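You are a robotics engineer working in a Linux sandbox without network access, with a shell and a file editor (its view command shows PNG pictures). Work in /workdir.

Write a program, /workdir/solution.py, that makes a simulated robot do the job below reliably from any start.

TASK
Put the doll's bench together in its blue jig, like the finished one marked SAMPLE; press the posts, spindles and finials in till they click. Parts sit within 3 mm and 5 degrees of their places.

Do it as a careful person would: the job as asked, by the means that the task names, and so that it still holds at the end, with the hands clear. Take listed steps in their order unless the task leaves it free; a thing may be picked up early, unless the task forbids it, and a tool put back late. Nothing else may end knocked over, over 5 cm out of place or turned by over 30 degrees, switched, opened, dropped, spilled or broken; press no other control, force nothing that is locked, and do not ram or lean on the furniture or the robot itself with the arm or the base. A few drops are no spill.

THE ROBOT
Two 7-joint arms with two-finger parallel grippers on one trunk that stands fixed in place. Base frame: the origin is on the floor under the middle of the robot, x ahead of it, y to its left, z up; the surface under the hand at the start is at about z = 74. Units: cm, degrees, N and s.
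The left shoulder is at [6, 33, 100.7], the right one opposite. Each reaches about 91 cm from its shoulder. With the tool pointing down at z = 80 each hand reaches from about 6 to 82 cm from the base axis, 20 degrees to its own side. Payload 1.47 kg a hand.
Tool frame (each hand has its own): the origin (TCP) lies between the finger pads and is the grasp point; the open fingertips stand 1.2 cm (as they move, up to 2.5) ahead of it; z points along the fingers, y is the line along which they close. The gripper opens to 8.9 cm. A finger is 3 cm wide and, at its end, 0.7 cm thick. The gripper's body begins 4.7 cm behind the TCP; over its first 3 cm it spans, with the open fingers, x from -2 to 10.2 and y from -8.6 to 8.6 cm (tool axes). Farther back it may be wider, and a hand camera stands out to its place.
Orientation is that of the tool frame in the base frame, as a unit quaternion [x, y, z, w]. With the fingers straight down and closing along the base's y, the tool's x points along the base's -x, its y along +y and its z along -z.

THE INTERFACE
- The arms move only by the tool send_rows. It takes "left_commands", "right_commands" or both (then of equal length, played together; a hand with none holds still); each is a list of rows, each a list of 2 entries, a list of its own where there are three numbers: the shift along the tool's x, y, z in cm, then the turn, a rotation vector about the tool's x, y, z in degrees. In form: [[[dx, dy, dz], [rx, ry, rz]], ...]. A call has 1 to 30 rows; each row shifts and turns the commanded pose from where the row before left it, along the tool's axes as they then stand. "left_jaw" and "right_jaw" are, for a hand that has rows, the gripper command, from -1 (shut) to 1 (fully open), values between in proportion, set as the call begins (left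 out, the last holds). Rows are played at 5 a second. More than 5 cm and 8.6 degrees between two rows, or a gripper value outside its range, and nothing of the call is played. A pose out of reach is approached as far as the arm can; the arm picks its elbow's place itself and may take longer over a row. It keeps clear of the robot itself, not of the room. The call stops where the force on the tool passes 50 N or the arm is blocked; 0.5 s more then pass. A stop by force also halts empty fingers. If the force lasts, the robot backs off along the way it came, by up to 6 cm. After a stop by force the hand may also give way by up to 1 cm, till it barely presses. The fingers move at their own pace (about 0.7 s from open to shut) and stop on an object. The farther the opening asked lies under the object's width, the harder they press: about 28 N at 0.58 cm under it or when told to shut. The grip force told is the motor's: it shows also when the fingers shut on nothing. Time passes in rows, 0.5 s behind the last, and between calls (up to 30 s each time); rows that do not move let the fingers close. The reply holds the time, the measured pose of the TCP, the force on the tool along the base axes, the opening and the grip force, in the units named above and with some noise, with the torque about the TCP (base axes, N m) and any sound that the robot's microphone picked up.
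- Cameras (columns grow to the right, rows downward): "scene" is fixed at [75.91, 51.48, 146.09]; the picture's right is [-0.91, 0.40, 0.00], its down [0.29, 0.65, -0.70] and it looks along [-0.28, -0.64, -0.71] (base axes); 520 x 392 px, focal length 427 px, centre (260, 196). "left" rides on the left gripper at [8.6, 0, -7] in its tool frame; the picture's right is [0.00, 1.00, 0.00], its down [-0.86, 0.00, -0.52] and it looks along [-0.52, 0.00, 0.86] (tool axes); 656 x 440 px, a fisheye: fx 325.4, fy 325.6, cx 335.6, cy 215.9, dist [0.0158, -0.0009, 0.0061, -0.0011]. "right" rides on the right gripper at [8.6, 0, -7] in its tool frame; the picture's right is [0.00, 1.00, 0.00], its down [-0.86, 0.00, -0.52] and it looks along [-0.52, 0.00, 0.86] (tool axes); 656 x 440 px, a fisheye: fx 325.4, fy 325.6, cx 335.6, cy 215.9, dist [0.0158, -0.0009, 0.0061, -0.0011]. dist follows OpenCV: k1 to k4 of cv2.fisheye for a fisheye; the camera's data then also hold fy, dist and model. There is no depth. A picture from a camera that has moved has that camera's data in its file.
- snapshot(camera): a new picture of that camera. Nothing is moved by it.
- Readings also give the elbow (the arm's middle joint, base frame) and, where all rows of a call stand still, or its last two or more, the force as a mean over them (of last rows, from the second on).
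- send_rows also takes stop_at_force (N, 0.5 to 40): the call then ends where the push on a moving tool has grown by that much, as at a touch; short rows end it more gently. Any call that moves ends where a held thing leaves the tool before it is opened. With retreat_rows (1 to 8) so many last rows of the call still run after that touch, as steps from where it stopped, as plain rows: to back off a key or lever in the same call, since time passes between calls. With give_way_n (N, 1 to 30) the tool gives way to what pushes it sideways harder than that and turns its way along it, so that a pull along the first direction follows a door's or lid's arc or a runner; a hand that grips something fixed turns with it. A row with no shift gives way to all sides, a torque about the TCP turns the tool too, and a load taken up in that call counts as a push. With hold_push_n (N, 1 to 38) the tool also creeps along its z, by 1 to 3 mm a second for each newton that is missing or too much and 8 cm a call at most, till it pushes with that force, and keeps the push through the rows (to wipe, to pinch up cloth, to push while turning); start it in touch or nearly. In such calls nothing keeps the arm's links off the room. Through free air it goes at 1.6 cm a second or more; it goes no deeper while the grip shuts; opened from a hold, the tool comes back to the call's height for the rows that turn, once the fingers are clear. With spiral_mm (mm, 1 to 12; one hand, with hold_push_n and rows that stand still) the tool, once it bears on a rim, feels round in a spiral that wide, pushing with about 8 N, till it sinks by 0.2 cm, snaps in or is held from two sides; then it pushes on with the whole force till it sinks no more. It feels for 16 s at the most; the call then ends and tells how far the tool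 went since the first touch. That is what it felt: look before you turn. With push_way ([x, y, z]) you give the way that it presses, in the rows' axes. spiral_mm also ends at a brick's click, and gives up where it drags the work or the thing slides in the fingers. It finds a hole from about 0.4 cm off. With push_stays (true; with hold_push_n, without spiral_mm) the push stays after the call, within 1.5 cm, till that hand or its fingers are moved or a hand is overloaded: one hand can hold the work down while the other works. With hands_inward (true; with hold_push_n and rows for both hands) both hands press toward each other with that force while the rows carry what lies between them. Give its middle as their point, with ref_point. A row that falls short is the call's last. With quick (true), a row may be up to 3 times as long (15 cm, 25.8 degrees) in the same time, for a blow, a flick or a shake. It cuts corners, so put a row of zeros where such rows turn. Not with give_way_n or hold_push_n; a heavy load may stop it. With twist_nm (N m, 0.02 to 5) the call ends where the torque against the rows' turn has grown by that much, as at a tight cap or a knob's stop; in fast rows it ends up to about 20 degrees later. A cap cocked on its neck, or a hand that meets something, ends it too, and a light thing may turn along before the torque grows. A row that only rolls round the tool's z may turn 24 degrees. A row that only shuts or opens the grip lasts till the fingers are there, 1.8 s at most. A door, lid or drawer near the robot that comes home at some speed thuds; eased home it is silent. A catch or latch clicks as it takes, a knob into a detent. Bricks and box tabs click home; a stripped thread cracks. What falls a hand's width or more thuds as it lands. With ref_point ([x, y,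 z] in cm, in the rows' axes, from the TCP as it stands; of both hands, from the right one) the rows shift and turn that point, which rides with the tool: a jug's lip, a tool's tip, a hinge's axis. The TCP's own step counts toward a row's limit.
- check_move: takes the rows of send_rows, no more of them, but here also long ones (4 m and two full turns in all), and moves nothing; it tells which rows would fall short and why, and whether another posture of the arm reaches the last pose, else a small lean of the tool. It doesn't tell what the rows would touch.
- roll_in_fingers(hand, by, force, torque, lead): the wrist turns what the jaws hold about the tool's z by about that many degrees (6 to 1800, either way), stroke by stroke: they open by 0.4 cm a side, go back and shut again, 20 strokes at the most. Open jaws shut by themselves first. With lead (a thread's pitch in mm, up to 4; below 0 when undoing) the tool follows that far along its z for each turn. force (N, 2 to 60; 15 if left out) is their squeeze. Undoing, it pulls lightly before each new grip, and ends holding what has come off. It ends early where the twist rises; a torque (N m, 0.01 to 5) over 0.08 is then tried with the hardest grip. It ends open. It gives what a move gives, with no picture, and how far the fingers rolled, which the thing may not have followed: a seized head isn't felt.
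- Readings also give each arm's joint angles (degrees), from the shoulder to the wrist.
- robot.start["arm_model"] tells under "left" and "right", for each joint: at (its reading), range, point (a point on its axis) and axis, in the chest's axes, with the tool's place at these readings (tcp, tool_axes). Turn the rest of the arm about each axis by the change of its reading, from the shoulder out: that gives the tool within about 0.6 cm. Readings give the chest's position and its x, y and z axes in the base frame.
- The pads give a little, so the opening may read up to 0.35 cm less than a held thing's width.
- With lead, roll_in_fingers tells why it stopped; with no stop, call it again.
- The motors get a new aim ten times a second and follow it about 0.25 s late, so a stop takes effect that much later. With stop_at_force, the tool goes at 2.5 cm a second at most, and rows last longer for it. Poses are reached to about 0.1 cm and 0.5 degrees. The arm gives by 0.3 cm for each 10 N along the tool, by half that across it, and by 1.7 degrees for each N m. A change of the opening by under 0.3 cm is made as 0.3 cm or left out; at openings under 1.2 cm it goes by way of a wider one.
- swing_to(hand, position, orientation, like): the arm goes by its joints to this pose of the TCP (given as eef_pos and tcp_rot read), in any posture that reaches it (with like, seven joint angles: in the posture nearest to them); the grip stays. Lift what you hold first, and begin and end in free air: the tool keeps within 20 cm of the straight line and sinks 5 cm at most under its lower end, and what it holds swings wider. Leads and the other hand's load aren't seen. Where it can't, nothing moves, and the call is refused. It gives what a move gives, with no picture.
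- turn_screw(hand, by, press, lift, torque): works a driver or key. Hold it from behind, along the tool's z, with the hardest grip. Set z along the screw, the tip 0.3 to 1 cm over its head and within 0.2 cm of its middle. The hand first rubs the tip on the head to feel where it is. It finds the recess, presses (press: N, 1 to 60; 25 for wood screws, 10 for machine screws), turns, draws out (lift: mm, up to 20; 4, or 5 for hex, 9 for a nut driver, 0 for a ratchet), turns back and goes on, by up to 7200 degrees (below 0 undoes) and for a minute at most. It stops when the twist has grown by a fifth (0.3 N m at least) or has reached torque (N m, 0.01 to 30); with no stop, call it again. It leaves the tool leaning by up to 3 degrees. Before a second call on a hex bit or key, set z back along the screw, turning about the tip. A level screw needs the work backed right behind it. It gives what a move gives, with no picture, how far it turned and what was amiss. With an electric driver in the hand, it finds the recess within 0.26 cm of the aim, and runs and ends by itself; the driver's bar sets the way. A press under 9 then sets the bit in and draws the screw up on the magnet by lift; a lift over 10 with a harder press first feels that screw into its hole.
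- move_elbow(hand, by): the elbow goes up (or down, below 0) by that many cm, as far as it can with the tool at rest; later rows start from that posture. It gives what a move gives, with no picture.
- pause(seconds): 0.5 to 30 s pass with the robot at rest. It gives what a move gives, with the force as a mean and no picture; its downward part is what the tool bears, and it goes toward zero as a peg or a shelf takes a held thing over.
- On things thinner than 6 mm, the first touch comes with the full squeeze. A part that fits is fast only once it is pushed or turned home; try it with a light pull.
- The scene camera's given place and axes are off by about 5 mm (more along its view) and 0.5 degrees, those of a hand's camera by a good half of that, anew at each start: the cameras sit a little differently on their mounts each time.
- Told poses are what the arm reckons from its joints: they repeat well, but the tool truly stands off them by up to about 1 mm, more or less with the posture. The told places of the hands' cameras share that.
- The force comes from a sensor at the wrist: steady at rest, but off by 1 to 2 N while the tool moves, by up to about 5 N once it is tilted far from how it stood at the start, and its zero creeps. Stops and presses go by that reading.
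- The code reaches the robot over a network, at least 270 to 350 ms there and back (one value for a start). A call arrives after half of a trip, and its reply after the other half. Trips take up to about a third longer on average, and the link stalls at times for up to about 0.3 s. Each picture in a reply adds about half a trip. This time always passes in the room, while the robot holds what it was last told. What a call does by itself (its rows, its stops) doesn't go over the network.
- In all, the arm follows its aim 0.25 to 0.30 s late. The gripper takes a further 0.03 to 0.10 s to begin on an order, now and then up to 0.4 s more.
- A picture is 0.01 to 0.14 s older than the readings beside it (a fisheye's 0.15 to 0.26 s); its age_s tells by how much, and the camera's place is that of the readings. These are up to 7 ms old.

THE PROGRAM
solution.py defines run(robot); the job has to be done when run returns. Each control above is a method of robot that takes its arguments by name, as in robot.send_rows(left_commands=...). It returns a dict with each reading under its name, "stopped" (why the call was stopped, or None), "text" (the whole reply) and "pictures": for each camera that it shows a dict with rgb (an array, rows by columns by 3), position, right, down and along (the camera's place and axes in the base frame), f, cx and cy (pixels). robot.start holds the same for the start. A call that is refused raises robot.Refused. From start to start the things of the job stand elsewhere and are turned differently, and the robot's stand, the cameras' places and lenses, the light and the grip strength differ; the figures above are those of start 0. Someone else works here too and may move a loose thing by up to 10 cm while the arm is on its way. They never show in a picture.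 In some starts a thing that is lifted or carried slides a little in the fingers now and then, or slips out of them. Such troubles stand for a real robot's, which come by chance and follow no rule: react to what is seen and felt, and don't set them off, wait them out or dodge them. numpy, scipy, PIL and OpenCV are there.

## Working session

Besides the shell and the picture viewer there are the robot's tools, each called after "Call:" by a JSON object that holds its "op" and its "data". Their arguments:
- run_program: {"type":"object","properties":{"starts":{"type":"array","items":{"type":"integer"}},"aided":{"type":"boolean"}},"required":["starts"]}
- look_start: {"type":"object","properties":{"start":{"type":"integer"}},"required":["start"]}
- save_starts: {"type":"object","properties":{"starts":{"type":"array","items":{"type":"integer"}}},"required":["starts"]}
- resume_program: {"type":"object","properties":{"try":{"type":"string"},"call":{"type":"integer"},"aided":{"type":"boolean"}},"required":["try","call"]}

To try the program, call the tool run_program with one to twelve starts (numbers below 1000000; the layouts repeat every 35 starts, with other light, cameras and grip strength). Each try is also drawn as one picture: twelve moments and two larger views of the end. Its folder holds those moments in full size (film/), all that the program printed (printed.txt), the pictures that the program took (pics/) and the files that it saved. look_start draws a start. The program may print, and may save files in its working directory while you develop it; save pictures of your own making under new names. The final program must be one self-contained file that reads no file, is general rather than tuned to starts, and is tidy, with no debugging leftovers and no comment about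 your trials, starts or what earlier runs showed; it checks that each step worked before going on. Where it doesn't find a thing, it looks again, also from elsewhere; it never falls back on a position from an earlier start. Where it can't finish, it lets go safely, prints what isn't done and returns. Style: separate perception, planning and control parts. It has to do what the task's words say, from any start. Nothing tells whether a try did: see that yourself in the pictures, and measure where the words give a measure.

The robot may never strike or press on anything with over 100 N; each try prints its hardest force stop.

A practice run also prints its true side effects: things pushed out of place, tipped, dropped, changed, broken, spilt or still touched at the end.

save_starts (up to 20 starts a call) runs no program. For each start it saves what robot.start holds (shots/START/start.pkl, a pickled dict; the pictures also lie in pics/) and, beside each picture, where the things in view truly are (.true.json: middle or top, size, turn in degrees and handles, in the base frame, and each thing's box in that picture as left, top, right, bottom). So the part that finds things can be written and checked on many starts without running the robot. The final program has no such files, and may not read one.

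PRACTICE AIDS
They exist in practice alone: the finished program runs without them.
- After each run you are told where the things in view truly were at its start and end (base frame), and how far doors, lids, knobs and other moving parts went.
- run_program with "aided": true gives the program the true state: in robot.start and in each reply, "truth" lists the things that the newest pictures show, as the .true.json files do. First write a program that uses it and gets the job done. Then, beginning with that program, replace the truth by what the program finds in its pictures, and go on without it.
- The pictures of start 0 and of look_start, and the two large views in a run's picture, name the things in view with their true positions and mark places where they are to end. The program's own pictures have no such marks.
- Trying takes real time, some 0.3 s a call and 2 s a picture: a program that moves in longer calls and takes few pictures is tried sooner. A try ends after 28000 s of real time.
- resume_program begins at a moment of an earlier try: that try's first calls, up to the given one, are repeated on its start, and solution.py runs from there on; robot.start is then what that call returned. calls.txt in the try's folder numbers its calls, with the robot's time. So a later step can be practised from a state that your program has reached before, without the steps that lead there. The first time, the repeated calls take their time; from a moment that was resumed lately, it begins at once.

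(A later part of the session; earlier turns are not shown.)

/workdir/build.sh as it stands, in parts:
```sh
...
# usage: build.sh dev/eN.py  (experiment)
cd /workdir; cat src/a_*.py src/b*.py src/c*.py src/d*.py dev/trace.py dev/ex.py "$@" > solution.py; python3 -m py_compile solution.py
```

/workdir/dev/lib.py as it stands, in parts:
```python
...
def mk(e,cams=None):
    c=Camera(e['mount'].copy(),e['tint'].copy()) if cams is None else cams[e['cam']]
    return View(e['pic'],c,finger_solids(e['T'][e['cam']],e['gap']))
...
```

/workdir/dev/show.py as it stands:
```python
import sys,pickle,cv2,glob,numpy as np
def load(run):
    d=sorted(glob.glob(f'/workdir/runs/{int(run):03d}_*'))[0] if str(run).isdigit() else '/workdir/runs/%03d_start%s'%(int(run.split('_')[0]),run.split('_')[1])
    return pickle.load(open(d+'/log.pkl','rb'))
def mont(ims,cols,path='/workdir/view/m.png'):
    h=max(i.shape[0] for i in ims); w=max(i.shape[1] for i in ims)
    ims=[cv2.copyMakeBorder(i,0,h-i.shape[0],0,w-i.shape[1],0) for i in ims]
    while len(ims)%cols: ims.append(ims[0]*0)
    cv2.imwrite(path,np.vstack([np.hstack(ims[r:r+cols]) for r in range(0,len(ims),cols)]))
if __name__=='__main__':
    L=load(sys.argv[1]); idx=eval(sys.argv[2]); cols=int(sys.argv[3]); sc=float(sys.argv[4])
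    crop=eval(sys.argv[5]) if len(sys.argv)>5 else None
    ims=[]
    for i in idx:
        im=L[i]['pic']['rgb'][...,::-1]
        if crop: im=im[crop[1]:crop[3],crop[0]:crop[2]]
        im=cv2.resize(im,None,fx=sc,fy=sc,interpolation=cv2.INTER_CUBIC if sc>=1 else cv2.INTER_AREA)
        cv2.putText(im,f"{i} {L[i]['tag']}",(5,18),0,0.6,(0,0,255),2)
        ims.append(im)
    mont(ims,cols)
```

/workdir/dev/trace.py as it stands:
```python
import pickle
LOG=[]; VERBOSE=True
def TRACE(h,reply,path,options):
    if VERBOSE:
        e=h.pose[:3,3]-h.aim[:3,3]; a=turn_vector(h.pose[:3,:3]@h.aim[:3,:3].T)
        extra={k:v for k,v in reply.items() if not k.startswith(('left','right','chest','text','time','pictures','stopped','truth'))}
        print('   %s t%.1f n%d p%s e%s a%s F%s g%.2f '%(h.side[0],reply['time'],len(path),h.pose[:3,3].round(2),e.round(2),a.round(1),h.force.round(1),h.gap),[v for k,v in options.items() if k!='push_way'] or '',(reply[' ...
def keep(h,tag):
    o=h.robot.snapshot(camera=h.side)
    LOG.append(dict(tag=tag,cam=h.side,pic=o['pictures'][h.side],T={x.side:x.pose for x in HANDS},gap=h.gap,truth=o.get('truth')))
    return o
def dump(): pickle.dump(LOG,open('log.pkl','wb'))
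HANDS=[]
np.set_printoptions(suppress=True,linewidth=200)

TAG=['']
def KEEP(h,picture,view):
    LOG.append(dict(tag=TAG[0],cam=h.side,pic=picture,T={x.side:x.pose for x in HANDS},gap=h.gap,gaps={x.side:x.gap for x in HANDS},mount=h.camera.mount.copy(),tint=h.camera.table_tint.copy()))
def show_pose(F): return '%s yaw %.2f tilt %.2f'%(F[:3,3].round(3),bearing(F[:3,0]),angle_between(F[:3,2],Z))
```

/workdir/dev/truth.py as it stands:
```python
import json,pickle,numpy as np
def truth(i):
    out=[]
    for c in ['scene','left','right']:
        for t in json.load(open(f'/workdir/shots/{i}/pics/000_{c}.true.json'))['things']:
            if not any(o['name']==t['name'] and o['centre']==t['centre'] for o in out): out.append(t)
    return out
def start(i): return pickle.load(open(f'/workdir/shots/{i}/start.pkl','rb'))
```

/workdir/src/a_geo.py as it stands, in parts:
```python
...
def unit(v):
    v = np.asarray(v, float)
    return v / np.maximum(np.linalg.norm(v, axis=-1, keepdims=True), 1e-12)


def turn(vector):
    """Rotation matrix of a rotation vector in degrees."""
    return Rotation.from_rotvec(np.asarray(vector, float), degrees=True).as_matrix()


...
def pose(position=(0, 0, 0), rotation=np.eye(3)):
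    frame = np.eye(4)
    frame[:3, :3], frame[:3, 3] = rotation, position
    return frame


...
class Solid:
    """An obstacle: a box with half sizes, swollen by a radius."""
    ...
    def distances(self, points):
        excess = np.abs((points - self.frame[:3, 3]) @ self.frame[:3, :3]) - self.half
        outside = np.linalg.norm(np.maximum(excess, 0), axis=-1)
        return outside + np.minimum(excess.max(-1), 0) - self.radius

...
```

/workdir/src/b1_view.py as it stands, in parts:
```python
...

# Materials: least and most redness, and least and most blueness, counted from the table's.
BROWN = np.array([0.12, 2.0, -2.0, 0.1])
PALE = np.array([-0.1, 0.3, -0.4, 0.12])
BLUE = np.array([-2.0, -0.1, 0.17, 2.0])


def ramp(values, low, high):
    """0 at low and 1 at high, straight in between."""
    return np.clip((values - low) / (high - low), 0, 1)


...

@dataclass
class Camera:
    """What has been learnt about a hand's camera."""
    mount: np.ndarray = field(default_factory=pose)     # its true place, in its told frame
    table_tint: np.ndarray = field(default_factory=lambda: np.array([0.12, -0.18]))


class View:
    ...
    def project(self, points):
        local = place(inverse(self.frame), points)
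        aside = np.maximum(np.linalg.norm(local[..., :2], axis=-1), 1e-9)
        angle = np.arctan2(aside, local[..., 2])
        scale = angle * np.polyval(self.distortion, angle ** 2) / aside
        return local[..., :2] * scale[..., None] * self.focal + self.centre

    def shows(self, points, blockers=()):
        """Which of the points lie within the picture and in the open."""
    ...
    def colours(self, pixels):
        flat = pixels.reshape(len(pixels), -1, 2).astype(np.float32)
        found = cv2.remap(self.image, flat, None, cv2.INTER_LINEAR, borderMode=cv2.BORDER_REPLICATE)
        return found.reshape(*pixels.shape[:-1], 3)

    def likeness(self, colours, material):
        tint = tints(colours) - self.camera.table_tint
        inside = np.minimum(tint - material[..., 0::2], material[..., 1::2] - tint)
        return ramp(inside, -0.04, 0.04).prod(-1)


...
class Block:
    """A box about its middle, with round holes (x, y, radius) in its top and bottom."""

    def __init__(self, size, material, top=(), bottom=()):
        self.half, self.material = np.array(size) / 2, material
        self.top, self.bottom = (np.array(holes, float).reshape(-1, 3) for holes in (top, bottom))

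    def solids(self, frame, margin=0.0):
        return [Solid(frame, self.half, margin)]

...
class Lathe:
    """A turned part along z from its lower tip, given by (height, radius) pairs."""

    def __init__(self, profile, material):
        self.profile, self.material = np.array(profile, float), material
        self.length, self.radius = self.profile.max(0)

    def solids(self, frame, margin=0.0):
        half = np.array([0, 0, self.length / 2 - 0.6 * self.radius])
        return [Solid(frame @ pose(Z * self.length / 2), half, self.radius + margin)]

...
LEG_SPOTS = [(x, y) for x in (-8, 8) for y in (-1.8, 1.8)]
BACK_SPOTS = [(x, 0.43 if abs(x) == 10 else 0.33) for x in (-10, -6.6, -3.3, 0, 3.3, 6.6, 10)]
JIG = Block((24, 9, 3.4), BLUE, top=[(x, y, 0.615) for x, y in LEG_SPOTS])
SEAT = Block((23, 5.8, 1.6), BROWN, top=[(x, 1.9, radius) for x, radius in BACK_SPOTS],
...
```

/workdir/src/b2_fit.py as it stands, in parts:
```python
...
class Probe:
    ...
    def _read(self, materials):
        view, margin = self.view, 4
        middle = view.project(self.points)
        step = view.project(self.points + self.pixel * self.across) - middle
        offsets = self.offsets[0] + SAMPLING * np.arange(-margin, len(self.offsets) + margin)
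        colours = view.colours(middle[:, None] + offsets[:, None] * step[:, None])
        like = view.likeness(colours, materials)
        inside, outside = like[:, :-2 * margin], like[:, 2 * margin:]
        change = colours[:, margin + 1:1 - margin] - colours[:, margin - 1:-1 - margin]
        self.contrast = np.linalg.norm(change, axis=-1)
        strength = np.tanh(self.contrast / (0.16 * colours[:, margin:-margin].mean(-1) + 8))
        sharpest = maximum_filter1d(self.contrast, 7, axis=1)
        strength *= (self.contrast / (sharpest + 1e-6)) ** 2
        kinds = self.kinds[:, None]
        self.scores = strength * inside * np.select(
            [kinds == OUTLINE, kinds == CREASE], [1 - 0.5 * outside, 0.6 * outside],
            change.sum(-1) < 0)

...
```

```bash
cd /workdir && mkdir -p bak && cp -r src bak/src_01 && python3 - <<'E'
s=open('src/b1_view.py').read()
s=s.replace('''# Materials: least and most redness, and least and most blueness, counted from the table's.
BROWN = np.array([0.12, 2.0, -2.0, 0.1])
PALE = np.array([-0.1, 0.3, -0.4, 0.12])
BLUE = np.array([-2.0, -0.1, 0.17, 2.0])
''','''# Materials: least and most redness, and least and most blueness, counted from the mat's.
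BROWN = np.array([0.32, 2.0, -2.0, 0.08])
PALE = np.array([0.12, 0.5, -0.4, 0.1])
BLUE = np.array([-2.0, 0.12, 0.15, 2.0])
GREEN = np.array([-0.2, 0.12, -0.12, 0.12])
GREY = np.array([0.04, 0.16, -0.04, 0.12])
''')
s=s.replace("table_tint: np.ndarray = field(default_factory=lambda: np.array([0.12, -0.18]))","mat_tint: np.ndarray = field(default_factory=lambda: np.zeros(2))")
s=s.replace('''    def likeness(self, colours, material):
        tint = tints(colours) - self.camera.table_tint
        inside = np.minimum(tint - material[..., 0::2], material[..., 1::2] - tint)
        return ramp(inside, -0.04, 0.04).prod(-1)
''','''    def tints(self, colours):
        """Redness and blueness of colours, whatever their brightness and the camera's cast."""
        logs = np.log(colours + 6.0)
        return logs[..., [0, 2]] - logs[..., [1]] - self.camera.mat_tint
''')
a=s.index('def ramp'); b=s.index('@dataclass\nclass Camera')
s=s[:a]+'''def likeness(tints, material):
    """From 0 to 1, how well the tints suit the material."""
    inside = np.minimum(tints - material[..., 0::2], material[..., 1::2] - tints)
    return np.clip(0.5 + inside / 0.08, 0, 1).prod(-1)


'''+s[b:]
s=s.replace('''    def __init__(self, size, material, top=(), bottom=()):
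        self.half, self.material = np.array(size) / 2, material
''','''    def __init__(self, name, size, material, top=(), bottom=()):
        self.name, self.half, self.material = name, np.array(size) / 2, material
        self.middle = np.zeros(3)
''')
s=s.replace('''    def __init__(self, profile, material):
        self.profile, self.material = np.array(profile, float), material
        self.length, self.radius = self.profile.max(0)
''','''    def __init__(self, name, profile, material, tint):
        self.name, self.profile = name, np.array(profile, float)
        self.material, self.tint = material, np.array(tint)
        self.length, self.radius = self.profile.max(0)
        self.middle = Z * self.length / 2
''')
s=s.replace("return [Solid(frame @ pose(Z * self.length / 2), half, self.radius + margin)]","return [Solid(frame @ pose(self.middle), half, self.radius + margin)]")
a=s.index('JIG = Block')
s=s[:a]+'''JIG = Block("jig", (24, 9, 3.4), BLUE, top=[(x, y, 0.615) for x, y in LEG_SPOTS])
SEAT = Block("seat", (23, 5.8, 1.6), BROWN, top=[(x, 1.9, radius) for x, radius in BACK_SPOTS],
             bottom=[(x, y, 0.41) for x, y in LEG_SPOTS])
RAIL = Block("crest rail", (22.6, 1.6, 2.6), BROWN, top=[(-10, 0, 0.32), (10, 0, 0.32)],
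             bottom=[(x, 0, radius) for x, radius in BACK_SPOTS])
LEG = Lathe("leg", [
    (0, 0.41), (0.19, 0.59), (3.28, 0.6), (3.29, 0.65), (3.49, 0.75), (3.81, 0.59), (5.0, 0.75),
    (5.84, 0.81), (6.38, 0.73), (6.84, 0.6), (7.12, 0.78), (7.8, 0.76), (7.81, 0.4), (8.72, 0.39),
    (8.9, 0.22)], BROWN, (0.51, -0.4))
POST = Lathe("post", [
    (0, 0.28), (0.17, 0.44), (1.04, 0.45), (1.05, 0.74), (1.34, 0.75), (1.8, 0.6), (2.12, 0.69),
    (2.44, 0.74), (5.32, 0.73), (5.76, 0.6), (6.07, 0.56), (6.44, 0.73), (6.83, 0.55), (8.04, 0.7),
    (8.05, 0.44), (8.73, 0.44), (8.9, 0.3)], BROWN, (0.58, -0.27))
SPINDLE = Lathe("spindle", [
    (0, 0.19), (0.13, 0.34), (1.04, 0.35), (1.05, 0.59), (1.4, 0.6), (1.66, 0.54), (2.15, 0.6),
    (4.41, 0.6), (5.01, 0.45), (5.34, 0.52), (5.68, 0.42), (8.0, 0.35), (8.76, 0.35), (8.9, 0.22)],
    PALE, (0.23, -0.04))
FINIAL = Lathe("finial", [
    (0, 0.22), (0.15, 0.35), (0.79, 0.35), (0.8, 0.72), (1.15, 0.72), (1.25, 0.58), (1.6, 0.76),
    (2.3, 0.76), (2.75, 0.5), (3.0, 0.15)], BROWN, (0.4, -0.12))
'''
open('src/b1_view.py','w').write(s)
s=open('src/b2_fit.py').read()
s=s.replace("like = view.likeness(colours, materials)","like = likeness(view.tints(colours), materials)")
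open('src/b2_fit.py','w').write(s)
s=open('dev/trace.py').read().replace('table_tint','mat_tint'); open('dev/trace.py','w').write(s)
E
cat > src/b3_find.py <<'E'
# ======================================================================================
# Perception: finding the things on the table
# ======================================================================================

TABLE_TOP, MAT_THICKNESS, RACK_HEIGHT = 74.0, 1.0, 1.6
CELL = 0.3
AREA = np.array([[26.0, -62.0], [92.0, 62.0]])      # the part of the table that the arms reach


class Overview:
    """What a set of views shows on level planes above the table."""

    def __init__(self, views):
        self.views, self.layers = views, {}
        self.grid = np.stack(np.meshgrid(*[np.arange(*ends, CELL) for ends in AREA.T]), -1)
        self.taken = np.zeros(self.grid.shape[:2], bool)

    def points(self, height):
        return np.dstack([self.grid, np.full(self.taken.shape, height)])

    def layer(self, height):
        """For each view, the tints on the plane at this height, and how much they count."""
        if height not in self.layers:
            points, layer = self.points(height), []
            for view in self.views:
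                few = points[1::3, 1::3]
                steep = np.clip(4 * unit(view.eye - few)[..., 2] - 2, 0.01, 1)
                weight = cv2.resize(view.shows(few) * steep, self.taken.shape[::-1])
                layer.append((view.tints(view.colours(view.project(points))), weight))
            self.layers[height] = layer
        return self.layers[height]

    def share(self, height, *materials):
        """For each cell not yet taken, the share of the views that show one of the materials."""
        layer = self.layer(height)
        votes = sum(weight * np.max([likeness(tints, m) for m in materials], 0) for tints, weight in layer)
        return np.float32(~self.taken * votes / (sum(weight for _, weight in layer) + 0.02))

    def take(self, guess):
        """Marks the cells under a thing as explained."""
        for solid in guess.solids(0.6):
            self.taken |= solid.distances(self.points(solid.frame[2, 3])) < 0

    def matches(self, shares, length, width, least):
        """Places (position, yaw) where a patch of this size stands out by at least so much."""
        reach = int((max(length, width) / 2 + 2) / CELL)
        offsets = np.stack(np.meshgrid(*[np.arange(-reach, reach + 1) * CELL] * 2), -1)
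        yaws = np.arange(0, 180, np.clip(60 * width / length, 4, 30)) if length > width else [0]
        scores = []
        for yaw in yaws:
            beyond = (np.abs(offsets @ turn(Z * yaw)[:2, :2]) - [length / 2, width / 2]).max(-1)
            inside, ring = beyond < 0, (beyond > 0.5) & (beyond < 1.3)
            scores.append(cv2.filter2D(shares, -1, inside / inside.sum() - ring / ring.sum()))
        best = np.max(scores, 0)
        peaks = np.argwhere((best > least) & (best == cv2.dilate(best, np.ones((9, 9)))))
        for row, column in sorted(peaks, key=lambda peak: -best[tuple(peak)])[:16]:
            if not self.taken[row, column]:
                yield self.grid[row, column], yaws[np.argmax([s[row, column] for s in scores])]

    def patches(self, mask, least_width, low, high):
        """Boxes between two heights round the patches of a mask, the largest first."""
        brush = np.ones((int(least_width / CELL),) * 2)
        mask = cv2.morphologyEx(np.uint8(mask), cv2.MORPH_OPEN, brush)
        outlines = cv2.findContours(mask, cv2.RETR_EXTERNAL, cv2.CHAIN_APPROX_SIMPLE)[0]
        for outline in sorted(outlines, key=cv2.contourArea, reverse=True):
            middle, size, yaw = cv2.minAreaRect(outline)
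            frame = pose([*AREA[0] + CELL * np.array(middle), (low + high) / 2], turn(Z * yaw))
            yield Solid(frame, np.array([*CELL * (np.array(size) + 1), high - low]) / 2)

    def views_of(self, position):
        """The best few views of a place, all from one camera."""
        views = sorted((view for view in self.views if view.shows(position[None])[0]),
                       key=lambda view: np.linalg.norm(view.eye - position))
        return [view for view in views if view.camera is views[0].camera][:3]


def balance(views):
    """Learns a camera's colour cast from the mat, the greenest thing on the table."""
    layer = Overview(views).layer(TABLE_TOP + MAT_THICKNESS)
    tints = np.vstack([tints[weight > 0.9] for tints, weight in layer])[::7]
    middle = np.median(tints[tints.sum(1) < np.percentile(tints.sum(1), 10)], 0)
    for _ in range(4):
        middle = np.median(tints[np.linalg.norm(tints - middle, axis=1) < 0.06], 0)
    views[0].camera.mat_tint = views[0].camera.mat_tint + middle
E
cat > dev/t10.py <<'E'
from lib import *
import time
def views(L,rng=slice(1,13)):
    cams={s:Camera() for s in ('left','right')}; V=[mk(e,cams) for e in L[rng]]
    for c in cams.values(): balance([v for v in V if v.camera is c])
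    return V,cams
if __name__=='__main__':
  ims=[]
  for s in (15,17,10):
    L=load('20_%d'%s); t=time.time(); V,cams=views(L); print([c.mat_tint for c in cams.values()],time.time()-t)
    o=Overview(V); f=lambda a:np.uint8(np.clip(a,0,1)*255)
    ims.append(np.dstack([f(o.share(78.4,BLUE)),f(o.share(75.,GREEN))//2,f(o.share(76.,BROWN))]))
    col=np.mean([o.share(z,BROWN,PALE) for z in (77,78.4,80,82)],0)
    ims.append(np.dstack([f(col)]*3)); ims.append(np.dstack([f(o.share(76.,GREY))]*3)); print(time.time()-t)
  mont([cv2.resize(np.rot90(i),None,fx=1.25,fy=1.25) for i in ims],3)
E
cd dev; python3 t10.py
```

```text
[array([-0.143, -0.141]), array([-0.141, -0.124])] 0.43337559700012207
2.710768938064575
[array([-0.098, -0.161]), array([-0.058, -0.179])] 0.4709434509277344
2.453845977783203
[array([-0.062, -0.733]), array([-0.089, -0.213])] 0.28899574279785156
1.830672025680542
```

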